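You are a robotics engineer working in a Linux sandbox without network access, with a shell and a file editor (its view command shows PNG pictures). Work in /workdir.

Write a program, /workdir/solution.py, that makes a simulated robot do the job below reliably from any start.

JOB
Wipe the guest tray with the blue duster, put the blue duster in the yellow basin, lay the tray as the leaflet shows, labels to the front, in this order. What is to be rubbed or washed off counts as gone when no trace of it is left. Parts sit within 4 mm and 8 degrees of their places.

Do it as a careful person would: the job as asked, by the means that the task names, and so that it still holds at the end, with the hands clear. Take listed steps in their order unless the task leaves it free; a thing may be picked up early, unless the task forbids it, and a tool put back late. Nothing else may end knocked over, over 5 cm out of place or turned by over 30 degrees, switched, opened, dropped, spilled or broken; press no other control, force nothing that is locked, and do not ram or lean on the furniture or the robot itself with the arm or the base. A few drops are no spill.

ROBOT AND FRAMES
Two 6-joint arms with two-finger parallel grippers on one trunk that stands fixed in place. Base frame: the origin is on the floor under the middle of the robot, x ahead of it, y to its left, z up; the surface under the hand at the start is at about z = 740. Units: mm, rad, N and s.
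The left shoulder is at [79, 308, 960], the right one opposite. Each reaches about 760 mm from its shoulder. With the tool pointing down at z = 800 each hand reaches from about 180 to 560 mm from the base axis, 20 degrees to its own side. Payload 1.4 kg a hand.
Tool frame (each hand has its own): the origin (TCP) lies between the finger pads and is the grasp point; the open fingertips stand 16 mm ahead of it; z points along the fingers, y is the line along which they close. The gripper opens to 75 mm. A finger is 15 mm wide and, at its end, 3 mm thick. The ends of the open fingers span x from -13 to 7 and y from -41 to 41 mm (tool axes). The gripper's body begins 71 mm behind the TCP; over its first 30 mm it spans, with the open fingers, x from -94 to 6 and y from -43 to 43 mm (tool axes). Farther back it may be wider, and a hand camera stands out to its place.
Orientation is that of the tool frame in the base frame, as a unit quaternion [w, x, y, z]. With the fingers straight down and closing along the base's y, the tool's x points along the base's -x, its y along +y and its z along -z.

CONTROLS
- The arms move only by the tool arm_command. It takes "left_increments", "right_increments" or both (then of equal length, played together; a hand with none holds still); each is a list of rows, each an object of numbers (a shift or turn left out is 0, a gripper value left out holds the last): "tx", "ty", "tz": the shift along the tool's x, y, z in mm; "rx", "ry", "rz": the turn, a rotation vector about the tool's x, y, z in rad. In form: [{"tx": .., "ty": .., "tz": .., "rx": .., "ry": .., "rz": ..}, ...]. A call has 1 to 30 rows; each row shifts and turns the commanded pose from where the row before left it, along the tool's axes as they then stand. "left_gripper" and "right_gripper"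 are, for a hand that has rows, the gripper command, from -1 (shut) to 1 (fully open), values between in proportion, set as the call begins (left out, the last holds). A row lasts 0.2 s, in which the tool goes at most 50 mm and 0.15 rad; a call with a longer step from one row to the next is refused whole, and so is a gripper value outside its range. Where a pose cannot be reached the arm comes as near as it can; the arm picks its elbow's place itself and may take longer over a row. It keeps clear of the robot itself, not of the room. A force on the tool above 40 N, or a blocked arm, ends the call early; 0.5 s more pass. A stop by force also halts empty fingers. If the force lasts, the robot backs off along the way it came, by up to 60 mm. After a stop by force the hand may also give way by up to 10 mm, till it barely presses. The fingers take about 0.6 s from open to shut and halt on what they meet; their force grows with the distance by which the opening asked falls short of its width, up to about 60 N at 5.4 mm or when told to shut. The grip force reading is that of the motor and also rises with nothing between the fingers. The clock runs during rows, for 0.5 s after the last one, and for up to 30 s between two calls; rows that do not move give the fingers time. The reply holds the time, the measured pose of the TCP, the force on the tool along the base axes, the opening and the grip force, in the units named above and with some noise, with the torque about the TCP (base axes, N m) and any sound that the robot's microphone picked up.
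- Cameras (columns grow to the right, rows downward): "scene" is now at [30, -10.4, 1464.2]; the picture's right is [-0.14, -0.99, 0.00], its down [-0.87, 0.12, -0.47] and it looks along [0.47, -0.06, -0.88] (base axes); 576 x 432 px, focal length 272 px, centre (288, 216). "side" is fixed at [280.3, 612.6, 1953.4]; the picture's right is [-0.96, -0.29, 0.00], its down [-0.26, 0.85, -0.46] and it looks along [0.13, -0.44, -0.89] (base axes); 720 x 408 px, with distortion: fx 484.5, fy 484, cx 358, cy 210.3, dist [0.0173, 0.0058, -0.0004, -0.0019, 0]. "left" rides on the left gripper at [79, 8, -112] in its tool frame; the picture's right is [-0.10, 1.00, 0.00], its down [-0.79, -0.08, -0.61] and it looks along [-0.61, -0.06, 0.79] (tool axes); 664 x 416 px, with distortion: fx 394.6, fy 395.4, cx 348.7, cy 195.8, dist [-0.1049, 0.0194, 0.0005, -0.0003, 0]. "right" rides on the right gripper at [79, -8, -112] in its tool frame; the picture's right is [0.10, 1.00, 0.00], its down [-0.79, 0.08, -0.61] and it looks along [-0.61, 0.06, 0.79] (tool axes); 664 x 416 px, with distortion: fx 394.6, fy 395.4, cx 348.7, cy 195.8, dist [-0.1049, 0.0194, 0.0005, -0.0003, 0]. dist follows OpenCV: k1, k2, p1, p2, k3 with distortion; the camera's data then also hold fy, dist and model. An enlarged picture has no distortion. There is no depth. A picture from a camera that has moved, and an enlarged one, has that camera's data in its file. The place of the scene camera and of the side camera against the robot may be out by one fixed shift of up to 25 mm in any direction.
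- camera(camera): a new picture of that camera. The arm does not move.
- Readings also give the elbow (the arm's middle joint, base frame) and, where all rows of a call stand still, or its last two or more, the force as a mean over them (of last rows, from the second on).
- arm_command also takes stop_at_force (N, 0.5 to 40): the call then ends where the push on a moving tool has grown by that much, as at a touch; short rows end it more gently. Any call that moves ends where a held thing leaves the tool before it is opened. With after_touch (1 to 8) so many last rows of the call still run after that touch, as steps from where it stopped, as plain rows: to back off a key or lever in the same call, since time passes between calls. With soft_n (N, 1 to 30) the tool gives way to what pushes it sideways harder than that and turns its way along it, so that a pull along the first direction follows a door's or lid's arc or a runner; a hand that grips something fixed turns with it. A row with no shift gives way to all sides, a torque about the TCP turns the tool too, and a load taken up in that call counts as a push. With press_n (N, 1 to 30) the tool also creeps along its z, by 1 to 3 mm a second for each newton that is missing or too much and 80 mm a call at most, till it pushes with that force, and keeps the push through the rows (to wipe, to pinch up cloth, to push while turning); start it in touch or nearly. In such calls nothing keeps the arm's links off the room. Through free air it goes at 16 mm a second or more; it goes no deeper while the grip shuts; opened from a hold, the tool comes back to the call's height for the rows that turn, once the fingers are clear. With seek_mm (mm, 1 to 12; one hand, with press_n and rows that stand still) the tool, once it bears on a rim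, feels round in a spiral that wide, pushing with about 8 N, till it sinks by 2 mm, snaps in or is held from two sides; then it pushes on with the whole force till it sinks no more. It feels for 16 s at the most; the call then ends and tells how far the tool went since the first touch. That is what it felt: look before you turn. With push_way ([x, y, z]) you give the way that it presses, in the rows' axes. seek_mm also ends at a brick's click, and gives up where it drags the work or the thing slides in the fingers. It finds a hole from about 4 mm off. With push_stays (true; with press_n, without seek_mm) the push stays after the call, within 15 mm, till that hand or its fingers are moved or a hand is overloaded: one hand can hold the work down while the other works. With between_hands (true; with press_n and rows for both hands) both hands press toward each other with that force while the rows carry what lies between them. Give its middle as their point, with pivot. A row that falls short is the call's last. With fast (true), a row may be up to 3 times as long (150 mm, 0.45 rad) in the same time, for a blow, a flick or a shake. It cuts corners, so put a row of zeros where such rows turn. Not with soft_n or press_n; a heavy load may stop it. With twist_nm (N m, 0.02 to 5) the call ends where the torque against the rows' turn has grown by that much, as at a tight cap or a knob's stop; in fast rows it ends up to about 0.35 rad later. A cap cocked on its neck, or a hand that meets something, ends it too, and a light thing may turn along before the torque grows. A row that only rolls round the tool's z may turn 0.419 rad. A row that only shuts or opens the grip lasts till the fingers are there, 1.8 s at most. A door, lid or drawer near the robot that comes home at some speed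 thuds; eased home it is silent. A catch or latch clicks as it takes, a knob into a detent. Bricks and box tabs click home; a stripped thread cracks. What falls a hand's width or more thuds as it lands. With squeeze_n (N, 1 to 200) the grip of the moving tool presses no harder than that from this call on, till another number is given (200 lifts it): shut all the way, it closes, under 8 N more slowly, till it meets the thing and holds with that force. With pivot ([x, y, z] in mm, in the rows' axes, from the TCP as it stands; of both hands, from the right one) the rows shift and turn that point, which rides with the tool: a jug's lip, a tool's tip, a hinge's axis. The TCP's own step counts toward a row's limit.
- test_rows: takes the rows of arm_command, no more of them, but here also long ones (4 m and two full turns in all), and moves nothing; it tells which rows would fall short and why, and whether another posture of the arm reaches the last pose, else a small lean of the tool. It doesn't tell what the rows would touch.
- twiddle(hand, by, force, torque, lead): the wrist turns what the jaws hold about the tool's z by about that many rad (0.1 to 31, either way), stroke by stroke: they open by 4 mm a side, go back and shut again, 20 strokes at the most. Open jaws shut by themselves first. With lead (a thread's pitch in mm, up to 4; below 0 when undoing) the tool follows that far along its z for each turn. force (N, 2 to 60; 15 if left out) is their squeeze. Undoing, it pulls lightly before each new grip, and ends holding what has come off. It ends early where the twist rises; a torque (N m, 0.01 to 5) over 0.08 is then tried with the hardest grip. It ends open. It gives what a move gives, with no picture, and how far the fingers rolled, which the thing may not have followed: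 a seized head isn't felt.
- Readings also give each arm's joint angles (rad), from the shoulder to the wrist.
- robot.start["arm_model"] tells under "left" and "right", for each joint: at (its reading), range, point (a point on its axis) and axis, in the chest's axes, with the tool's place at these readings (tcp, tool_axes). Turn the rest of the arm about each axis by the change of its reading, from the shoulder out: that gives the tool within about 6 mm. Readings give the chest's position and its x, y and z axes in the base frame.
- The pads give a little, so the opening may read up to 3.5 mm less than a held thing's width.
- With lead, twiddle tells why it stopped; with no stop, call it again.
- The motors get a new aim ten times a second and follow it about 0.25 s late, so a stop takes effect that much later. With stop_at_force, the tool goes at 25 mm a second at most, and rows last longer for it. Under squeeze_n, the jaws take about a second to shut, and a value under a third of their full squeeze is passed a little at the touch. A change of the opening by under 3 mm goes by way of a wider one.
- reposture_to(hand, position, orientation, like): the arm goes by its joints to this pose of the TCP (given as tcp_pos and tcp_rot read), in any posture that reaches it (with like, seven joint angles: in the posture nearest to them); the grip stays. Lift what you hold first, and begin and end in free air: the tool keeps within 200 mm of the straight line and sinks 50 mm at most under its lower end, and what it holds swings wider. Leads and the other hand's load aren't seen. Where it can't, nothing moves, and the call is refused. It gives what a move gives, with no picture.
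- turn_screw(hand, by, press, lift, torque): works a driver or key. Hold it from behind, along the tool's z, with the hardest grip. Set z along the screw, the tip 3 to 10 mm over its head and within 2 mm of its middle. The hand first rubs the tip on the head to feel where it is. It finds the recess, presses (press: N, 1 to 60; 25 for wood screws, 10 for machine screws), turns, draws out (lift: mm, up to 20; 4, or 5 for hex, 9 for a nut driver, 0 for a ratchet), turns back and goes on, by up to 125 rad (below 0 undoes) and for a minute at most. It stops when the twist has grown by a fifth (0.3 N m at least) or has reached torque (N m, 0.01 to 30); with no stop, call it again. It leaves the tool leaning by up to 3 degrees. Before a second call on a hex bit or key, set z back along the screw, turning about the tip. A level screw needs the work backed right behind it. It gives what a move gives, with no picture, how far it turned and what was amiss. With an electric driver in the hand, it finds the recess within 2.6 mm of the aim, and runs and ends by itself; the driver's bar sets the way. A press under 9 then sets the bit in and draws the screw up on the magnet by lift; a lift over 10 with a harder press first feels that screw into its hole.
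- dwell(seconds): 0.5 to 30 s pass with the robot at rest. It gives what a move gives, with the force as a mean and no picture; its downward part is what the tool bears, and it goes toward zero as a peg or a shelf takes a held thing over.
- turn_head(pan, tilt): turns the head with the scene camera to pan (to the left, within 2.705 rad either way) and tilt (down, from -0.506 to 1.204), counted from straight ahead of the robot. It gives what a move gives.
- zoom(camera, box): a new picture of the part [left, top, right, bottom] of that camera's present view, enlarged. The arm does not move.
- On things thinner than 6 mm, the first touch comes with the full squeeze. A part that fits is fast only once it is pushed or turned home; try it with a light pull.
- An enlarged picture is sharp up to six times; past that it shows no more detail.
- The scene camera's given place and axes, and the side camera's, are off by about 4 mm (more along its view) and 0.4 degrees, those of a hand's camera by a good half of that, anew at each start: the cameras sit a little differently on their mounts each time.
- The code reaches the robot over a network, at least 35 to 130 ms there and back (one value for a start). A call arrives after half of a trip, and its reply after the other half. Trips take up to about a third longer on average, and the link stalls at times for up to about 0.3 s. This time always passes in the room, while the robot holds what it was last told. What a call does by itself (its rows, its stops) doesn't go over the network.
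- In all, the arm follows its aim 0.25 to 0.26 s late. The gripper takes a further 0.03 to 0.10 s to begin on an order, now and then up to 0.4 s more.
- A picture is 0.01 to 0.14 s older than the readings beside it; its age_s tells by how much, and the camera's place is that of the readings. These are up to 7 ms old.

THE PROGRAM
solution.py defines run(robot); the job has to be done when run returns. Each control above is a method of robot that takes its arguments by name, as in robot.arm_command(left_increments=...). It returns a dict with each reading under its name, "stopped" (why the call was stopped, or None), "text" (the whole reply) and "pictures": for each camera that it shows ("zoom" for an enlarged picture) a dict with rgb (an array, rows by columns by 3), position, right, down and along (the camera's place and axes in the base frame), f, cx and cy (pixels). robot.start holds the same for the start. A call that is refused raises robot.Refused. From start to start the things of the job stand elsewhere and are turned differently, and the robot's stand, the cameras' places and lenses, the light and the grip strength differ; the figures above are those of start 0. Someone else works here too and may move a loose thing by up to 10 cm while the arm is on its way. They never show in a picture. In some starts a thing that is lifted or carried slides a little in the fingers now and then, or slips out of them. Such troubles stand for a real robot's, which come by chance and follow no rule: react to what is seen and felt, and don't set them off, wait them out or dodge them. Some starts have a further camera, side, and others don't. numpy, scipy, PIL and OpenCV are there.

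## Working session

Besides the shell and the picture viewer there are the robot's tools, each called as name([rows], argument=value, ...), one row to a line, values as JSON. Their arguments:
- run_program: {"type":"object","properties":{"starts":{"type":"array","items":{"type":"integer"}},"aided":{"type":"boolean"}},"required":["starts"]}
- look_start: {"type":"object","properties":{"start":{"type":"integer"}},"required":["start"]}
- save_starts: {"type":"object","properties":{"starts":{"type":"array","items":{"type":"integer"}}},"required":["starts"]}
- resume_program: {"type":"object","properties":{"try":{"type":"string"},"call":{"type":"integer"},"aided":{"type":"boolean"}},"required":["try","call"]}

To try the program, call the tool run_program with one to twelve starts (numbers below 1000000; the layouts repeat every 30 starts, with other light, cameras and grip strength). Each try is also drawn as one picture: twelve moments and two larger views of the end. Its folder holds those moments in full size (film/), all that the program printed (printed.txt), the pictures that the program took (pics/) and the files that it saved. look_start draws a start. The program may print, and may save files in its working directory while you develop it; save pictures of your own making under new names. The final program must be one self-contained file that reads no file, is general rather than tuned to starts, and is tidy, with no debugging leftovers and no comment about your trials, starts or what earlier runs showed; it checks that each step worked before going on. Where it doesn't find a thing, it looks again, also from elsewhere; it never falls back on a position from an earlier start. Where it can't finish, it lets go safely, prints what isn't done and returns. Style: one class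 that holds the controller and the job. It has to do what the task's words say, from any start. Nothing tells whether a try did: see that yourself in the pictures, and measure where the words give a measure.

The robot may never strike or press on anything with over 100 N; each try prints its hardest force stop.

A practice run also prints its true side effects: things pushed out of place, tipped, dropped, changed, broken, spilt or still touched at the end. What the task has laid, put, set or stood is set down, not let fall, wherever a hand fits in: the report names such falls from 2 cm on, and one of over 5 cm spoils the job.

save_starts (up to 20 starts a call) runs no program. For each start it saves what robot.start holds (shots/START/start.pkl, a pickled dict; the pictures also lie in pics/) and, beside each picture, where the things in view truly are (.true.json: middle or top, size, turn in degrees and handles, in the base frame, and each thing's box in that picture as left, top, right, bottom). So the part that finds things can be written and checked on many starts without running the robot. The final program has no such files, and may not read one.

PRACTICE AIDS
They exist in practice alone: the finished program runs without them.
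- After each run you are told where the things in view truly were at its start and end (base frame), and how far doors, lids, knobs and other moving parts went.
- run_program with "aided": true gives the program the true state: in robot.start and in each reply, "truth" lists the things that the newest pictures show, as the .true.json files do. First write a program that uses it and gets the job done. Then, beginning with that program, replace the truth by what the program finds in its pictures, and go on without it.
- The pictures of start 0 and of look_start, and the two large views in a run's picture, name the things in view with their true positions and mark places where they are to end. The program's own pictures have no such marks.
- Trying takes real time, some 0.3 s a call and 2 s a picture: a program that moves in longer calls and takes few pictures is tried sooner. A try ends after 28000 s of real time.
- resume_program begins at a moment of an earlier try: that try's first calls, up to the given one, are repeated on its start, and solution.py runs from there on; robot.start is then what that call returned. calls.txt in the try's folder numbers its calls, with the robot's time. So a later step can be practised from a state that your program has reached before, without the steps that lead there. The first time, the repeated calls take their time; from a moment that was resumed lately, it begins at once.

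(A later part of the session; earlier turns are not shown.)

```bash
cd /workdir && cat dev/arm.py dev/track.py
```

```text
# ---------------------------------------------------------------- the arms
# Joints, from the shoulder out: swing, lift, elbow, wrist pitch, wrist roll, spin. The elbow is
# kept bent, since a nearly straight arm follows its commands poorly.

SIDES = {"left": 1.0, "right": -1.0}
JOINT_AXES = (2, 1, 1, 1, 0, 2)
LINKS = np.array([[20, 0, 0], [0, 0, 264], [-60, 0, 245], [0, 0, 74], [0, 0, 0], [44, 0, 166.3]])
JOINT_LOW = np.array([-2.55, -1.53, 0.58, -1.536, -1.53, -2.059])
JOINT_HIGH = np.array([2.55, 2.05, 3.05, 1.536, 1.53, 2.059])
FRICTION = np.array([4.5, 15.5, 6.5, 7.5, 9.3, 6.3]) / 1000
SAG = np.array([0.0, -1.3, -2.6, 0.0, 0.0, 0.0]) / 1000
SCATTER = np.array([1.8, 3.5, 4.5, 3.5, 2.2, 2.6]) / 1000
BACKLASH = np.array([2.4, 0.9, 0.4, 0.8, 1.5, 1.0]) / 1000
FULL_OPENING = 75.0


def chain(side, q):
    """Points on the joints' axes, the axes and the tool's pose, for one or many sets of angles."""
    R, p = np.eye(3), np.array([60, 300 * side, 960]) + np.zeros(q.shape[:-1] + (3,))
    points, axes = [], []
    for k, (axis, link) in enumerate(zip(JOINT_AXES, LINKS)):
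        R = R @ about(axis, q[..., k])
        points.append(p)
        axes.append(R[..., axis])
        p = p + R @ link
    return np.stack(points, -2), np.stack(axes, -2), pose(R, p)


def tool_pose(side, q):
    return chain(side, q)[2]


def bending(q):
    """How far the joints give under the arm's weight, beyond what their readings show."""
    upper, fore, wrist = np.moveaxis(np.cumsum(q[..., 1:4], -1), -1, 0)
    loads = np.stack([np.sin(upper), np.sin(fore - 0.24), np.sin(wrist), np.sin(q[..., 4]) * np.cos(wrist)], -1)
    return loads @ np.array([[0, 6.4, 0, 0, 0, 0], [0, 3.9, 2.4, 0, 0, 0], [0, 1.4, 0.9, 12.2, 0, 0],
                             [0, 0, 0, 0, 11.1, 0]]) / 1000


def joint_rates(side, q, point):
    """How a point that rides on the tool shifts and turns with each joint."""
    points, axes, _ = chain(side, q)
    return np.c_[np.cross(axes, point - points), axes].T


def solve_joints(side, T, least_elbow=None):
    """Joint angles for one or many tool poses; not a number where the arm is too short.

    Given a least angle for the elbow, the arm falls short of a pose rather than stretch beyond it.
    """
    wrist = T[..., :3, 3] - T[..., :3, :3] @ LINKS[5] - [60, 300 * side, 960]
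    swing = np.arctan2(wrist[..., 1], wrist[..., 0])
    M = rz(-swing) @ T[..., :3, :3]
    pitch = np.arctan2(M[..., 0, 2], M[..., 2, 2]) % (2 * np.pi)
    out = np.hypot(wrist[..., 0], wrist[..., 1]) - LINKS[0, 0] - LINKS[3, 2] * np.sin(pitch)
    up = wrist[..., 2] - LINKS[3, 2] * np.cos(pitch)
    upper, fore = np.linalg.norm(LINKS[1:3], axis=1)
    cosine = (out ** 2 + up ** 2 - upper ** 2 - fore ** 2) / (2 * upper * fore)
    crook = np.arctan2(-LINKS[2, 0], LINKS[2, 2])
    if least_elbow is not None:
        cosine = np.minimum(cosine, np.cos(least_elbow - crook))
    bend = np.arccos(np.where(np.abs(cosine) < 1, cosine, np.nan))
    lift = np.arctan2(out, up) - np.arctan2(fore * np.sin(bend), upper + fore * cosine)
    elbow = bend + crook
    return np.stack([swing, lift, elbow, pitch - lift - elbow, -np.arcsin(M[..., 1, 2].clip(-1, 1)),
                     np.arctan2(M[..., 1, 0], M[..., 1, 1])], -1)


def joint_room(q):
    """How far the angles stay from the nearest limit."""
    return np.nan_to_num(np.minimum(q - JOINT_LOW, JOINT_HIGH - q).min(-1), nan=-1.0)


def read_joints(reply, name):
    """The joint angles of a reply, refined by the tool's place, which is given more finely."""
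    side, raw = SIDES[name], reply[name + "_joint angles"]
    q = np.array([-side * raw[0], raw[1], raw[3], raw[4], side * (np.pi / 2 - raw[5]), -side * raw[6]])
    place = tool_pose(side, q)[:3, 3]
    rates = joint_rates(side, q, place)[:3]
    return q + rates.T @ np.linalg.solve(rates @ rates.T + 300 ** 2 * np.eye(3),
                                         reply[name + "_tcp_pos"] - place)


def robot_joints(side, q):
    """The angles as the robot counts them."""
    return np.array([-side * q[0], q[1], 0, q[2], q[3], np.pi / 2 - side * q[4], -side * q[5]])


def row_between(A, B):
    step = inv(A) @ B
    return np.r_[step[:3, 3], rotvec(step[:3, :3])]


def joint_line(start, end, count):
    return start + (end - start) * np.linspace(0, 1, count + 1)[1:, None]


def tool_line(A, B, step, turn):
    """Poses that lead straight from A to B, at most a step and a turn apart."""
    move = between(A, B)
    count = int(max(np.linalg.norm(move[:3]) / step, np.linalg.norm(move[3:]) / turn)) + 1
    return np.array([twist(move * k / count, A[:3, 3]) @ A for k in range(1, count + 1)])


def least_joints(rates, miss):
    """The joint steps that best make up for a miss, given that each joint that moves adds scatter."""
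    best, lowest_cost = np.zeros(6), np.inf
    for code in range(1, 64):
        used = (code >> np.arange(6)) % 2 == 1
        step = np.zeros(6)
        step[used] = np.linalg.lstsq(rates[:, used], miss, rcond=None)[0]
        cost = ((rates @ step - miss) ** 2).sum() + ((rates * SCATTER)[:, used] ** 2).sum()
        if cost < lowest_cost and np.abs(step[used]).min() > 0.0016:
            best, lowest_cost = step, cost
    return best


def finger_section(z):
    """Back edge and thickness of a finger at this height along the tool."""
    levels = (-70, -50, -40, -30, -15, 0, 16)
    return (np.interp(z, levels, (-97, -86, -62, -50, -35, -22, -6)),
            np.interp(z, levels, (28, 28, 25, 18, 10, 6, 3)))


def hand_spheres():
    """Spheres that fill the hand: x, y, z, radius, and which way each moves as the fingers open."""
    rows = []
    for z in (14.5, 9, 3, -4, -12, -21, -31, -42, -56):
        back, thickness = finger_section(z)
        radius = thickness / 2
        count = int((7 - back - thickness) / max(thickness, 6)) + 2
        for x in np.linspace(back + radius, 7 - radius, count):
            rows += [[x, side * radius, z, radius, side] for side in (-1, 1)]
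    rows += [[x, y, -84, 15, 0] for x in np.linspace(-84, -6, 5) for y in (-30, -10, 10, 30)]
    rows += [[-44, 0, z, radius, 0] for z, radius in ((-115, 36), (-145, 38), (-172, 45))]
    rows += [[x, 0, -113, 9, 0] for x in (10, 27, 44, 61)]
    rows += [[79.5 + x, y, -113.5 + z, 8.5, 0] for y in (-13, 0, 13) for x, z in ((1, 6), (6, -1), (-1, -6), (-6, 1))]
    return np.array(rows)


HAND_SPHERES = hand_spheres()


def hand_points(opening):
    """Middles of the hand's spheres in the tool frame, for one or many openings."""
    sideways = np.asarray(opening, float)[..., None] / 2 * HAND_SPHERES[:, 4]
    return HAND_SPHERES[:, :3] + sideways[..., None] * [0, 1, 0]


def arm_spheres(side, q, tool, opening):
    """Middles and radii of spheres that fill the hand, the wrist and the forearm."""
    points = chain(side, q)[0]
    shares = np.array([[0.0], [0.25], [0.5], [0.75]])
    fore = points[..., 3:4, :] + shares * (points[..., 2:3, :] - points[..., 3:4, :])
    return (np.concatenate([apply(tool, hand_points(opening)), points[..., 4:5, :], fore], -2),
            np.r_[HAND_SPHERES[:, 3], [45] * 5])


def hand_shape(opening):
    """The hand as something that hides things from a camera."""
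    def section(z, side):
        back, thickness = finger_section(z)
        return [[x, side * (opening / 2 + y), z] for x in (7, back) for y in (0, thickness)]

    fingers = [convex(section(low, side) + section(high, side))
               for side in (-1, 1) for low, high in ((16, -15), (-15, -40), (-40, -70))]
    return Record(halo=3.0, screens=fingers + [box((-97, 8), (-45, 45), (-100, -68)),
                                               box((-84, -4), (-40, 40), (-215, -100))])


def arm_shape(side, q):
    """The links of an arm and its camera as something that hides things from the head."""
    points, _, T = chain(side, q)
    cube = box((-1, 1), (-1, 1), (-1, 1)).points
    links = [(points[1], points[2], 42), (points[2], points[3], 45), (points[3], points[4], 42),
             (apply(T, [0, 0, -113]), apply(T, [80, 0, -113]), 22)]
    return Record(halo=12.0, screens=[convex(np.r_[a + r * cube, b + r * cube]) for a, b, r in links])


# ---------------------------------------------------------------- where a hand truly is
# An arm's errors are learnt from its camera by a Kalman filter. They are: lasting offsets of the
# joints, offsets that fade as the arm moves on, the camera's seat, and the robot's stand.

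LASTING, FADING, SEAT, STAND_ERROR = (slice(k, k + 6) for k in (0, 6, 12, 18))
FADING_SPREAD = np.array([2.0, 3.0, 3.0, 3.0, 3.0, 3.0]) / 1000
FIRST_ERRORS = np.r_[0, 0.004, [0] * 10, 0.8, 0, -1.1, 0, 0, 0, 3.5, 0, 3.3, 0, -0.0166, 0]
FIRST_DOUBT = spread(0.008, 0.007, 0.009, 0.033, 0.028, 0.035, *FADING_SPREAD, 2, 2, 3, *[0.004] * 3,
                     9, 7, 2.5, 0.003, 0.005, 0.005)
TABLE_MIDDLE = np.array([400.0, 0.0, TABLE])


def make_arm(name, start):
    side, q = SIDES[name], read_joints(start, name)
    read = tool_pose(side, q)
    return Record(name=name, side=side, q=q, command=read, in_step=False, sag=SAG.copy(),
                  play=np.zeros(6), errors=FIRST_ERRORS.copy(), doubt=FIRST_DOUBT.copy(),
                  mount=inv(read) @ given_pose(start["pictures"][name]),
                  opening=FULL_OPENING, gap=FULL_OPENING, held=None, grip=None, parked=False, calibrated=False)


def note_joints(arm, q):
    keep = np.ones(24)
    keep[FADING] = np.exp(-np.linalg.norm(q - arm.q) / 1.5)
    arm.errors = arm.errors * keep
    arm.doubt = arm.doubt * np.outer(keep, keep) + FIRST_DOUBT * (1 - keep ** 2)
    arm.play = np.clip(arm.play - (q - arm.q), -BACKLASH, BACKLASH)
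    arm.q = q


def true_joints(arm, q=None):
    """The angles that the joints truly have at these readings, or at the present ones."""
    q = arm.q if q is None else q
    return q + arm.errors[LASTING] + arm.errors[FADING] + arm.play + bending(q)


def true_tool(arm, q=None):
    return twist(arm.errors[STAND_ERROR], TABLE_MIDDLE) @ tool_pose(arm.side, true_joints(arm, q))


def readings_for(arm, T, least_elbow=None):
    """The joint readings at which the tool truly has this pose, or each of these."""
    angles = solve_joints(arm.side, inv(twist(arm.errors[STAND_ERROR], TABLE_MIDDLE)) @ T, least_elbow)
    q = 2 * angles - true_joints(arm, angles)
    return q + angles - true_joints(arm, q)


def camera_seat(arm):
    return twist(arm.errors[SEAT], arm.mount[:3, 3]) @ arm.mount


def carry_over(lever):
    """Turns a shift and turn about one point into those about a point that lies a lever away."""
    return np.block([[np.eye(3), np.cross(np.eye(3), lever).T], [np.zeros((3, 3)), np.eye(3)]])


def camera_rates(arm, pivot):
    """How the camera shifts and turns, about the pivot, with each of the arm's errors."""
    tool = true_tool(arm)
    joints = joint_rates(arm.side, true_joints(arm), pivot)
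    seat = carry_over(pivot - apply(tool, arm.mount[:3, 3])) @ np.kron(np.eye(2), tool[:3, :3])
    return np.hstack([joints, joints, seat, carry_over(pivot - TABLE_MIDDLE)])


def learn(arm, rates, prior, step, information):
    """Takes in a measurement that has moved its prior by a step and adds this information."""
    gain = arm.doubt @ rates.T @ np.linalg.inv(prior)
    arm.errors = arm.errors + gain @ step
    arm.doubt = arm.doubt - gain @ (prior - np.linalg.inv(np.linalg.inv(prior) + information)) @ gain.T


def locate_camera(arm, view, landmarks):
    """Fits the hand's picture to the things around, learns from it, and tells how well they agree.

    Where they do not, the fit is tried again with more doubt about what has been learnt.
    """
    view.T = true_tool(arm) @ camera_seat(arm)
    pivot = view.T[:3, 3] + 220 * view.T[:3, 2]
    rates, least, results = camera_rates(arm, pivot), 0.42, []
    for doubt in (arm.doubt, arm.doubt + 0.25 * FIRST_DOUBT):
        prior = rates @ doubt @ rates.T + spread(0.4, 0.4, 0.4, 0.002, 0.002, 0.002)
        result = fit(view, landmarks, view.screens, pivot, 2 * prior, loose=True)
        result.placed = result.support > least and result.count > 30
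        if result.placed:
            arm.doubt = doubt
            learn(arm, rates, prior, -result.step, result.information)
            view.T = inv(result.motion) @ view.T
            return result
        results.append(result)
        if result.count < 120:
            break
        least = max(result.support + 0.2, 0.55)
    return results[0]
```

```bash
cd /workdir && cat dev/plan.py
```

```text
# ---------------------------------------------------------------- planning

PAD = np.array([-3.0, 0.0, 8.0])
LENS_AXIS = np.array([-0.61, 0.0, 0.79])
PARKED = np.array([2.35, 0.3, 1.6, 1.24, 0.0, 0.0])
TUCKED = np.array([1.9, -0.1, 1.8, 1.44, 0.0, 0.0])
CLEAR_HEIGHT = TABLE + 125
REGRASP_COST = 3.0

# The way of a thing's leading corner into a close-fitting place: how far it is short of its side of
# the place, the share of the play that it takes up there, its depth, and the share of the lean.
ENTRY = ((5, 0, -5, 1), (3, 0, 0, 1), (0, 0.8, 4.5, 1), (0, 0.8, 9, 0.9), (0, 0.8, 13, 0.4), (0, 0, 17, 0))


def clearance(points, radii, obstacles):
    """The least gap between each set of spheres and the obstacles, up to 40 mm."""
    gaps = np.full(points.shape[:-1], 40.0)
    radii = np.broadcast_to(radii, gaps.shape)
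    for thing in obstacles:
        offset = points - middle_of(thing)
        near = np.einsum("...i,...i", offset, offset) < (thing.shape.radius + radii + 40) ** 2
        for body in thing.shape.solids if near.any() else ():
            gaps[near] = np.minimum(gaps[near], distance(points[near], body, thing.T) - radii[near])
    return gaps.min(-1)


def grasps(thing):
    """Ways to take a thing: poses of the tool, widths between the pads, and costs."""
    tools, widths, costs = [], [], []
    for place in thing.shape.pinches:
        ways = rz(np.pi * (np.arange(24) / 12 if place.axis is None else np.array([0.5, 1.5]) - place.axis / 2))
        R = ways[:, None] @ ry(np.radians(np.arange(0, 360, 5)))
        poses = thing.T @ pose(R, (ways @ place.point)[:, None] - R @ PAD).reshape(-1, 4, 4)
        tools.append(poses[(poses[:, 2, 2] < -0.42) & (np.abs(poses[:, 2, 1]) < 0.12)])
        widths += [place.width] * len(tools[-1])
        costs += [place.cost] * len(tools[-1])
    return np.vstack(tools), np.array(widths), np.array(costs)


def strained(arm, tools, widths, costs):
    """Grasps near these that are askew, and their poses once the thing has yielded to the fingers."""
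    rng = np.random.default_rng(0)
    nearer = shifted(tools, 0.16 * towards(arm, tools[:, :3, 3]))
    promise = (tools[:, 2, 2] < -0.5) * (joint_room(readings_for(arm, nearer)) > 0) + 1e-3
    chosen = rng.choice(len(tools), 40000, p=promise / promise.sum())
    pitch, yaw, skew, high = rng.uniform(-1, 1, (4, len(chosen)))
    tools, yaw, skew, high = tools[chosen], 0.45 * yaw ** 3, 0.5 * skew ** 5, 8 * high ** 2
    places = apply(tools, PAD) + high[:, None] * UP
    square = tools[:, :3, :3] @ ry(0.045 * pitch)
    askew = rz(yaw) @ Rotation.from_rotvec(np.cross(tools[:, :3, 1], UP) * skew[:, None]).as_matrix() @ square
    costs = costs[chosen] + 1 + 6 * np.abs(yaw) + 10 * np.abs(skew) + high / 6
    return pose(askew, places - askew @ PAD), pose(square, places - square @ PAD), widths[chosen], costs


def reach_costs(arm, tools, rise, least=0.02):
    """How awkward these poses are for the arm, which also has to get that far above them."""
    room = np.minimum(*(joint_room(readings_for(arm, shifted(tools, z * UP))) for z in (0, rise)))
    tilt = np.arccos(np.clip(-tools[:, 2, 2], -1, 1))
    costs = 1.5 * tilt ** 2 + 1.5 * np.clip(1 - room / 0.25, 0, 1) ** 2
    return np.where((room > least) & (tilt < 1.17 - least), costs, np.inf)


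def room_costs(arm, tools, widths, margins, obstacles, thing, ample=14.0, least=1.0):
    """How tight it is for the open hand around a thing at these poses, and the openings that suit.

    The margins rise; an opening suits only if the fingers can pass through all narrower ones.
    """
    q, costs, openings, blocked = readings_for(arm, tools), [], [], False
    for margin, cost in margins:
        opening = np.minimum(widths + margin, FULL_OPENING)
        points, radii = arm_spheres(arm.side, q, tools, opening)
        gap = clearance(points, radii, obstacles)
        over_table = points[..., 2] - radii - TABLE
        blocked |= (gap < least) | (over_table.min(1) < least + 0.5) | (clearance(points, radii, thing) < 0.5)
        body = np.minimum(gap, over_table[:, radii > 8].min(1))
        cost = cost + 2.0 * np.clip(1 - body / ample, 0, 1) ** 2 + 0.7 * np.maximum(4 - body, 0)
        costs.append(np.where(blocked, np.inf, cost))
        openings.append(opening)
    best = np.argmin(costs, 0), np.arange(len(tools))
    return np.array(costs)[best], np.array(openings)[best]


def sight_costs(arm, tools, point, obstacles):
    """What it costs at these poses that something stands between the hand's camera and a point."""
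    rays = apply(tools, arm.mount[:3, 3]) - point
    return 1.5 * (clearance(point + np.linspace(0.15, 0.7, 8)[:, None] * rays[:, None], 0.0, obstacles) < 3)


def hover_height(T, shape, obstacles):
    """How far above the pose T a thing is safely clear of all low things next to that place."""
    points = apply(T, shape.skin[:, :3])
    tops = [top_of(other.shape, other.T) for other in obstacles
            if other is not PLATE and other.shape is not LEAFLET and clearance(points, 0.0, [other]) < 20]
    return max(tops + [points[:, 2].min()]) - points[:, 2].min() + 18


def pick_options(arm, thing, obstacles, askew=False):
    """The best grasps, square or askew, that this arm can take a thing with."""
    tools, widths, costs = grasps(thing)
    square = tools
    if askew and len(tools):
        tools, square, widths, costs = strained(arm, tools, widths, costs)
    tips = apply(tools, hand_points(widths + 8)[:, HAND_SPHERES[:, 2] > 0])[..., 2].min(1) - 1.5
    rise = np.maximum(lowest(thing.shape, thing.T) + np.where(widths < 10, 7.0, 3.5) - tips, 0)
    tools, square = shifted(tools, rise[:, None] * UP), shifted(square, rise[:, None] * UP)
    costs = np.where(rise < 10, costs + rise / 6, np.inf)
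    costs += reach_costs(arm, tools, 40.0)
    order = np.argsort(costs)[:np.isfinite(costs).sum()]
    openings, itself = np.zeros(len(costs)), [] if thing.shape is DUSTER else [thing]
    for batch in np.array_split(order, len(order) // 500 + 1)[:6]:
        tight, openings[batch] = room_costs(arm, tools[batch], widths[batch], ((8, 2), (14, 0.5), (24, 0)),
                                            obstacles, itself)
        costs[batch] += tight
        chosen = np.flatnonzero(np.isfinite(costs) & (openings > 0))
        if len(chosen) > 150:
            break
    return Record(tools=tools[chosen], grips=inv(square[chosen]) @ thing.T, widths=widths[chosen],
                  openings=openings[chosen], costs=costs[chosen], leeway=0.0)


def move_with(arm, picks, k, **more):
    return Record(arm=arm, tool=picks.tools[k], grip=picks.grips[k], width=picks.widths[k],
                  opening=picks.openings[k], **more)


def best_place(arm, shape, picks, targets, obstacles, final):
    """The cheapest of these grasps and target poses, or nothing; a grasp once taken gets more leeway.

    A final place needs a good view. Where the fingers have no room, the thing is let go a little above.
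    """
    drops = np.array([2.5, 5.5, 8.5, 11.5] if final and (shape is SOAP or picks.leeway) else [2.5 * final])
    pick, target, drop = (k.ravel() for k in np.indices((len(picks.costs), len(targets), len(drops))))
    tools = shifted(targets[target] @ inv(picks.grips)[pick], drops[drop, None] * UP)
    grazing = np.clip(0.55 + tools[:, 2, :3] @ LENS_AXIS, 0, 1)
    if final:
        grazing = 25 * np.clip(0.66 + tools[:, 2, :3] @ LENS_AXIS, 0, 1) if shape.lead else 5 * grazing
    costs = picks.costs[pick] + grazing + drop * (1.5 if shape.lead else 0.4)
    costs += reach_costs(arm, tools, hover_height(targets[0], shape, obstacles), 0.03 - 0.04 * picks.leeway)
    order = np.argsort(costs)[:np.isfinite(costs).sum()]
    best = None
    for batch in np.array_split(order, len(order) // 120 + 1)[:16]:
        if not len(batch) or best and best.cost < costs[batch[0]] + 0.3:
            break
        tight, openings = room_costs(arm, tools[batch], picks.widths[pick[batch]], ((6, 0.6), (12, 0.2), (20, 0)),
                                     obstacles, [], least=1.5 - 3 * picks.leeway)
        if final and shape.lead:
            tight += sight_costs(arm, tools[batch], targets[0, :3, 3] + 35 * UP, obstacles)
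        k = np.argmin(costs[batch] + tight)
        if costs[batch[k]] + tight[k] < (best.cost if best else np.inf):
            best = move_with(arm, picks, pick[batch[k]], cost=costs[batch[k]] + tight[k], release=openings[k],
                             target=targets[target[batch[k]]], drop=drops[drop[batch[k]]],
                             kind="lay" if final else "set aside")
    return best


def entry(lead, side, depth):
    """The poses, counted from its seat, that take a thing into a place of this depth by one side."""
    corner, way, lean = lead.corner * side[:3], lead.way * side[:3], lead.lean * side[:3] * side[3]
    return np.array([twist(np.r_[(taken * lead.play - short) * side[3] * way + max(depth - deep, 2.5) * UP,
                                 share * np.cross(UP, lean)], corner) for short, taken, deep, share in ENTRY])


def entries(arm, target, depth, obstacles):
    """The entries that the arm can make with what it holds, the easiest first."""
    found = []
    for side in ((x, y, 0, scale) for x in (-1, 1) for y in (-1, 1) for scale in (1, 0.6, 0.1)):
        poses = entry(arm.held.shape.lead, np.array(side), depth)
        tools = target @ poses @ inv(arm.grip)
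        cost = reach_costs(arm, tools, 0.0, -0.03).max() + 6 * (1 - side[3])
        if np.isfinite(cost):
            gap = clearance(*arm_spheres(arm.side, readings_for(arm, tools), tools, arm.gap), obstacles).min()
            found.append((cost + max(6 - gap, 0) / 2, poses))
    return [poses for _, poses in sorted(found, key=lambda option: option[0])]


def cheapest(moves):
    return min((move for move in moves if move), key=lambda move: move.cost, default=None)


def towards(arm, places):
    """The level way from these places to an arm's shoulder."""
    return ([60, 300 * arm.side, 0] - places) * [1, 1, 0]


def radius_from(arm, places):
    return np.linalg.norm(towards(arm, places), axis=-1)


def nearest(arms, place):
    return min(arms, key=lambda arm: radius_from(arm, place))


def places_within(region, margin, step):
    """Places on the table that lie within a convex region, grown by a margin."""
    places = level_grid(SEARCH_AREA, step, TABLE).reshape(-1, 3)
    return places[(places[:, :2] @ region[:, :2].T + region[:, 2] < margin).all(1)]


def free_spots(giver, taker, shape, obstacles, region):
    """Roomy places on the table or the tray where one arm can leave a thing for another, or itself."""
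    places = places_within(region, -10, 15)
    around = np.r_[[[0, 0, 12]], 25 * rz(np.arange(8) * np.pi / 4)[:, :, 0] + 30 * UP,
                   70 * rz(np.arange(8) * np.pi / 4)[:, :, 0] + 60 * UP]
    costs = sum(np.clip(1 - clearance(places[:, None] + point, 0.0, obstacles) / 30, 0, 1) for point in around) / 2
    for arm, far in ((giver, 450), (taker, 400)):
        costs += (np.maximum(radius_from(arm, places) - far, 0) + np.maximum(260 - radius_from(arm, places), 0)) / 80
    spots = []
    while len(spots) < 8 and np.isfinite(costs.min()):
        place = places[costs.argmin()]
        costs[np.linalg.norm(places - place, axis=1) < 20 + shape.radius / 3] = np.inf
        spots.append(np.r_[place[:2], support_level(place, obstacles)])
    return spots


def stages_at(spot, shape, rest, obstacles):
    """The poses in which a thing can lie at a spot in this way, well apart from all else."""
    poses = flat(*spot, np.arange(24) * np.pi / 12) @ rest
    points = apply(poses, shape.skin[:, :3])
    points[..., 2] = np.maximum(points[..., 2], TABLE + 16)
    return poses[clearance(points, 0.0, obstacles) > 10]


def plan_lay(options, shape, targets, obstacles):
    return cheapest(best_place(arm, shape, picks, targets, obstacles, True) for arm, picks in options)


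def onward_cost(arms, spot, staged, targets, obstacles):
    """What it costs to lay a thing from where it is staged; failing that, how far it is from upright."""
    options = [(arm, pick_options(arm, staged, obstacles)) for arm in arms]
    move = plan_lay(options, staged.shape, targets, obstacles)
    if move:
        return move.cost
    better = [stages_at(spot, staged.shape, rest, obstacles) for rest in staged.shape.rests
              if rest[2, 2] > staged.T[2, 2] + 0.5]
    righting = cheapest(best_place(arm, staged.shape, picks, stages, obstacles, False)
                        for arm, picks in options for stages in better if len(stages))
    return 65 - 40 * staged.T[2, 2] + (min(righting.cost, 20) if righting else 25)


def plan_aside(arms, giver, picks, thing, targets, obstacles, region, rival=np.inf):
    """A move that sets a thing down where it can be taken anew and laid, if that beats the rival.

    A thing that has tumbled may need several such moves, each of which leaves it better placed.
    """
    spots = free_spots(giver, nearest(arms, targets[0, :3, 3]), thing.shape, obstacles, region)
    best = None
    for rest in (rest for rest in thing.shape.rests if rest[2, 2] > thing.T[2, 2] - 0.5):
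        budget = 14 if rival > 20 or upright(rest) else 0
        for spot in spots:
            stages = stages_at(spot, thing.shape, rest, obstacles)
            for _ in range(4 if upright(rest) else 8):
                move = len(stages) and budget and best_place(giver, thing.shape, picks, stages, obstacles, False)
                if not move or move.cost + REGRASP_COST + 1 > rival:
                    break
                staged = Record(shape=thing.shape, T=move.target)
                move.cost += REGRASP_COST + onward_cost(arms, spot, staged, targets, obstacles)
                if move.cost < rival:
                    best, rival = move, move.cost
                stages, budget = stages[np.linalg.norm(stages - move.target, axis=(1, 2)) > 0.6], budget - 1
    return best


def plan_move(arms, thing, targets, obstacles, region, ready=True):
    """The next move of a standing thing towards one of the targets; if it is not ready for them, aside."""
    for askew in (False, True):
        options = [(arm, pick_options(arm, thing, obstacles, askew)) for arm in arms]
        giver, picks = min(options, key=lambda option: option[1].costs.min(initial=np.inf))
        easiest = picks.costs.min(initial=np.inf)
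        if easiest > 5 and not askew and (move := plan_hook(nearest(arms, middle_of(thing)), thing, obstacles)):
            return move
        direct = plan_lay(options, thing.shape, targets, obstacles) if ready and not askew else None
        rival = direct.cost if direct else np.inf
        if rival < easiest + REGRASP_COST + 1:
            return direct
        if len(picks.costs):
            return plan_aside(arms, giver, picks, thing, targets, obstacles, region, rival) or direct
    return None


def free_ways(arm, thing, obstacles):
    """The ways in which a low thing that is far from the arm can slide nearer, the best first."""
    if top_of(thing.shape, thing.T) > TABLE + 42 or radius_from(arm, middle_of(thing)) < 530:
        return []
    inward = unit(towards(arm, middle_of(thing)))
    ways = [length * rz(angle) @ inward for length in (90, 50) for angle in (0, -0.4, 0.4, -0.8, 0.8)]
    skin, shares = apply(thing.T, thing.shape.skin[:, :3]) + 3 * UP, np.linspace(0.15, 1, 6)[:, None, None]
    return [way for way in ways if clearance(skin + shares * way, 0.0, obstacles).min() > 8]


def plan_hook(arm, thing, obstacles, load=None):
    """A move that reaches behind or into a thing and drags it nearer, with the shut fingers or a load."""
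    if load is None:
        end, width = hand_points(0.0)[HAND_SPHERES[:, 2] > -15], 0.0
        tilts, spins = np.arange(0.2, 0.95, 0.12), np.arange(-1.6, 1.7, 0.8)
    else:
        end, width = apply(load.grip, load.shape.skin[::2, :3]), load.width
        tilts, spins = np.arange(0.5, 1.15, 0.08), [0]
    for way in free_ways(arm, thing, obstacles):
        moves = []
        for R in (rz(np.arctan2(-way[1], -way[0])) @ ry(np.pi - tilt) @ rz(spin) for tilt in tilts for spin in spins):
            points = end @ R.T
            over_middle = np.r_[middle_of(thing)[:2], TABLE + 9] - points[points[:, 2].argmin()]
            places = over_middle - np.outer(range(0, 120, 5), unit(way))
            place = places[np.argmax(clearance(places[:, None] + points, 2.0, [thing]) > 0)]
            tools = pose(R, place + np.linspace(0, 1, 5)[:, None] * way)
            cost = reach_costs(arm, tools, 30.0).max()
            if np.isfinite(cost) and clearance(apply(tools, end), 0.0, obstacles).min() > 8:
                cost += room_costs(arm, tools, np.full(5, width), ((0, 0),), obstacles, [], least=3.0)[0].max()
                if np.isfinite(cost):
                    moves.append(Record(arm=arm, tool=tools[0], way=way, cost=cost, kind="hook"))
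        if moves:
            return cheapest(moves)
    return None


def plan_borrow(arm, thing, helper, obstacles):
    """A move that takes a long part in such a way that the arm can hook a far thing with it."""
    picks = pick_options(arm, helper, obstacles + [thing])
    for k in np.argsort(picks.costs + apply(picks.grips, [0, 0, 0])[:, 2] / -20)[:24:2]:
        if plan_hook(arm, thing, obstacles, Record(shape=helper.shape, grip=picks.grips[k], width=picks.widths[k])):
            return move_with(arm, picks, k, kind="borrow")
    return None


def plan_nudge(arms, thing, targets, obstacles):
    """A move that slides a holder, with what sits in it, to the target that is nearest to it."""
    target = min(targets, key=lambda T: np.linalg.norm(between(thing.T, T)[3:]))
    move = plan_lay([(arm, pick_options(arm, thing, obstacles)) for arm in arms], thing.shape, target[None], obstacles)
    if move:
        move.kind = "nudge"
    return move


def viewpoint(arm, point, obstacles, tool=None, outlooks=(380 * UP,)):
    """Readings at which the hand is above all things and its camera sees a point, or nothing.

    They are near to those of a tool pose, if that is given; else the camera is near to an outlook,
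    which is counted from the point.
    """
    swing = np.arctan2(point[1] - 300 * arm.side, point[0] - 60)
    R = [rz(swing + turn) @ ry(np.pi - tilt) for tilt in (-0.3, 0, 0.3, 0.6) for turn in np.arange(-2, 2.1, 0.5)]
    if tool is not None:
        R += [rot(share * np.cross(tool[:3, 2], -UP) + turn * UP) @ tool[:3, :3]
              for share in (0, 0.3, 0.6, 1.0) for turn in (0, -0.4, 0.4, -0.9, 0.9)]
    R = np.array(R)
    seen = arm.mount[:3, 3] + np.outer([190, 230, 270, 310, 350, 400, 460], [-0.39, 0.0, 0.92])
    tools = pose(R[:, None], point - np.einsum("rij,dj->rdi", R, seen)).reshape(-1, 4, 4)
    q = readings_for(arm, tools)
    tools, q = tools[joint_room(q) > 0.04], q[joint_room(q) > 0.04]
    if not len(q):
        return None
    if tool is None:
        costs = np.linalg.norm(apply(tools, arm.mount[:3, 3])[:, None] - point - outlooks, axis=-1).min(1) / 60
    else:
        costs = (np.linalg.norm(np.nan_to_num(q - readings_for(arm, tool)), axis=1)
                 + np.linalg.norm(tools[:, :3, 3] - point, axis=1) / 100)
    points, radii = arm_spheres(arm.side, q, tools, arm.gap)
    costs += 4 * np.maximum(0.8 - q[:, 2], 0) + np.maximum(CLEAR_HEIGHT - (points[..., 2] - radii).min(1), 0) / 8
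    return q[np.argmin(costs + np.maximum(20 - clearance(points, radii, obstacles), 0))]


def plan_rub(arm, places, obstacles):
    """The cheapest turn of the tool in which the shut hand can pass over all these places."""
    swing = np.arctan2(places[:, 1].mean() - 300 * arm.side, places[:, 0].mean() - 60)
    best = Record(cost=np.inf)
    for tilt in np.arange(-0.3, 0.95, 0.15):
        for spin in np.arange(-1.6, 1.7, 0.4):
            tools = pose(rz(swing) @ ry(np.pi - tilt) @ rz(spin), places)
            cost = reach_costs(arm, tools, 30.0).max() + 0.1 * abs(spin)
            if cost < best.cost:
                cost += room_costs(arm, tools, np.full(len(tools), 10.0), ((0, 0),), obstacles, [], 28.0)[0].max()
                best = min(best, Record(cost=cost, R=tools[0, :3, :3]), key=lambda option: option.cost)
    return best


def moving_spheres(arm, q):
    """The spheres of an arm at these readings, with what it holds."""
    tool = true_tool(arm, q)
    points, radii = arm_spheres(arm.side, q, tool, arm.gap)
    if arm.held is None:
        return points, radii
    skin = apply(arm.grip, arm.held.shape.skin[::2, :3])
    return np.concatenate([points, apply(tool, skin)], -2), np.r_[radii, np.ones(len(skin))]


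def underside(arm, q):
    points, radii = moving_spheres(arm, q)
    return (points[..., 2] - radii).min(-1)


def reachable_part(arm, tools, least_elbow=JOINT_LOW[2] - 0.03):
    """The readings for a run of poses, as far as the arm can follow it."""
    path = readings_for(arm, tools, least_elbow)
    return path[np.cumsum(joint_room(path + [0, 0, 0.1, 0, 0, 0]) < 0) == 0]


def raised(arm, path, level=CLEAR_HEIGHT):
    """The path with the arm lifted at the shoulder wherever the hand or its load is below the level."""
    path = path.copy()
    for _ in range(3):
        lever = radius_from(arm, true_tool(arm, path)[:, :3, 3])
        path[:, 1] -= np.maximum(level - underside(arm, path), 0) / np.maximum(lever, 200)
    return path


def ascent(arm, q, level=CLEAR_HEIGHT):
    """A path from these readings as straight up as can be, until hand and load are above the level."""
    tool = true_tool(arm, q)
    height = max(level - underside(arm, q), 0)
    upward = tool_line(tool, shifted(tool, height * UP), 10.0, 0.1)
    path = np.vstack([q, reachable_part(arm, upward, np.clip(q[2], JOINT_LOW[2], 0.7))])
    return np.vstack([path, raised(arm, path[-1:], level)])


def route(arm, start, goal, obstacles):
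    """A path of readings that goes up, over all low things and round the tall ones, and down."""
    up, down = ascent(arm, start), ascent(arm, goal)[::-1]
    start, goal = up[-1], down[0]
    ends = clearance(*moving_spheres(arm, np.array([start, goal])), obstacles).min()
    first, last = (np.r_[q[0], TUCKED[1:5], q[5]] for q in (start, goal))
    paths, gaps = [], []
    for stops in ([], [(start + last) / 2], [(first + goal) / 2], [first], [last], [first, last]):
        stops = [start] + stops + [goal]
        paths.append(raised(arm, np.vstack([joint_line(a, b, int(np.abs(b - a).max() / 0.05) + 1)
                                            for a, b in zip(stops, stops[1:])])))
        gaps.append(clearance(*moving_spheres(arm, paths[-1]), obstacles).min())
        if gaps[-1] > min(25, ends - 2):
            break
    return up, paths[np.argmax(gaps)], down


def paced(side, path, speed):
    """The path, after its first point, in steps of one row each that start and end gently."""
    tools = tool_pose(side, path)
    turns = Rotation.from_matrix(tools[1:, :3, :3] @ np.swapaxes(tools[:-1, :3, :3], 1, 2)).magnitude()
    lengths = np.max([np.linalg.norm(np.diff(tools[:, :3, 3], axis=0), axis=1), 330 * turns,
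                      330 * np.abs(np.diff(path, axis=0)).max(1)], axis=0)
    gone = np.r_[0, np.cumsum(lengths + 1e-6)]
    count = int(gone[-1] / (0.2 * speed) + 1.8)
    steps = np.minimum(np.minimum(np.arange(count), np.arange(count)[::-1]) + 1, 2)
    marks = gone[-1] * np.cumsum(steps) / steps.sum()
    return np.array([np.interp(marks, gone, column) for column in path.T]).T


def aims_for(arm, path):
    """What to command so that the soft joints follow a path: each that moves is led by its friction."""
    anchor, way, aims = arm.q, np.zeros(6), []
    for q in path:
        moves = np.abs(q - anchor) > 0.0015
        way, anchor = np.where(moves, np.sign(q - anchor), way), np.where(moves, q, anchor)
        aims.append(anchor + arm.sag + way * (FRICTION + BACKLASH) + np.abs(way) * arm.play)
    return np.clip(aims, JOINT_LOW - 0.03, JOINT_HIGH + 0.03), way
```

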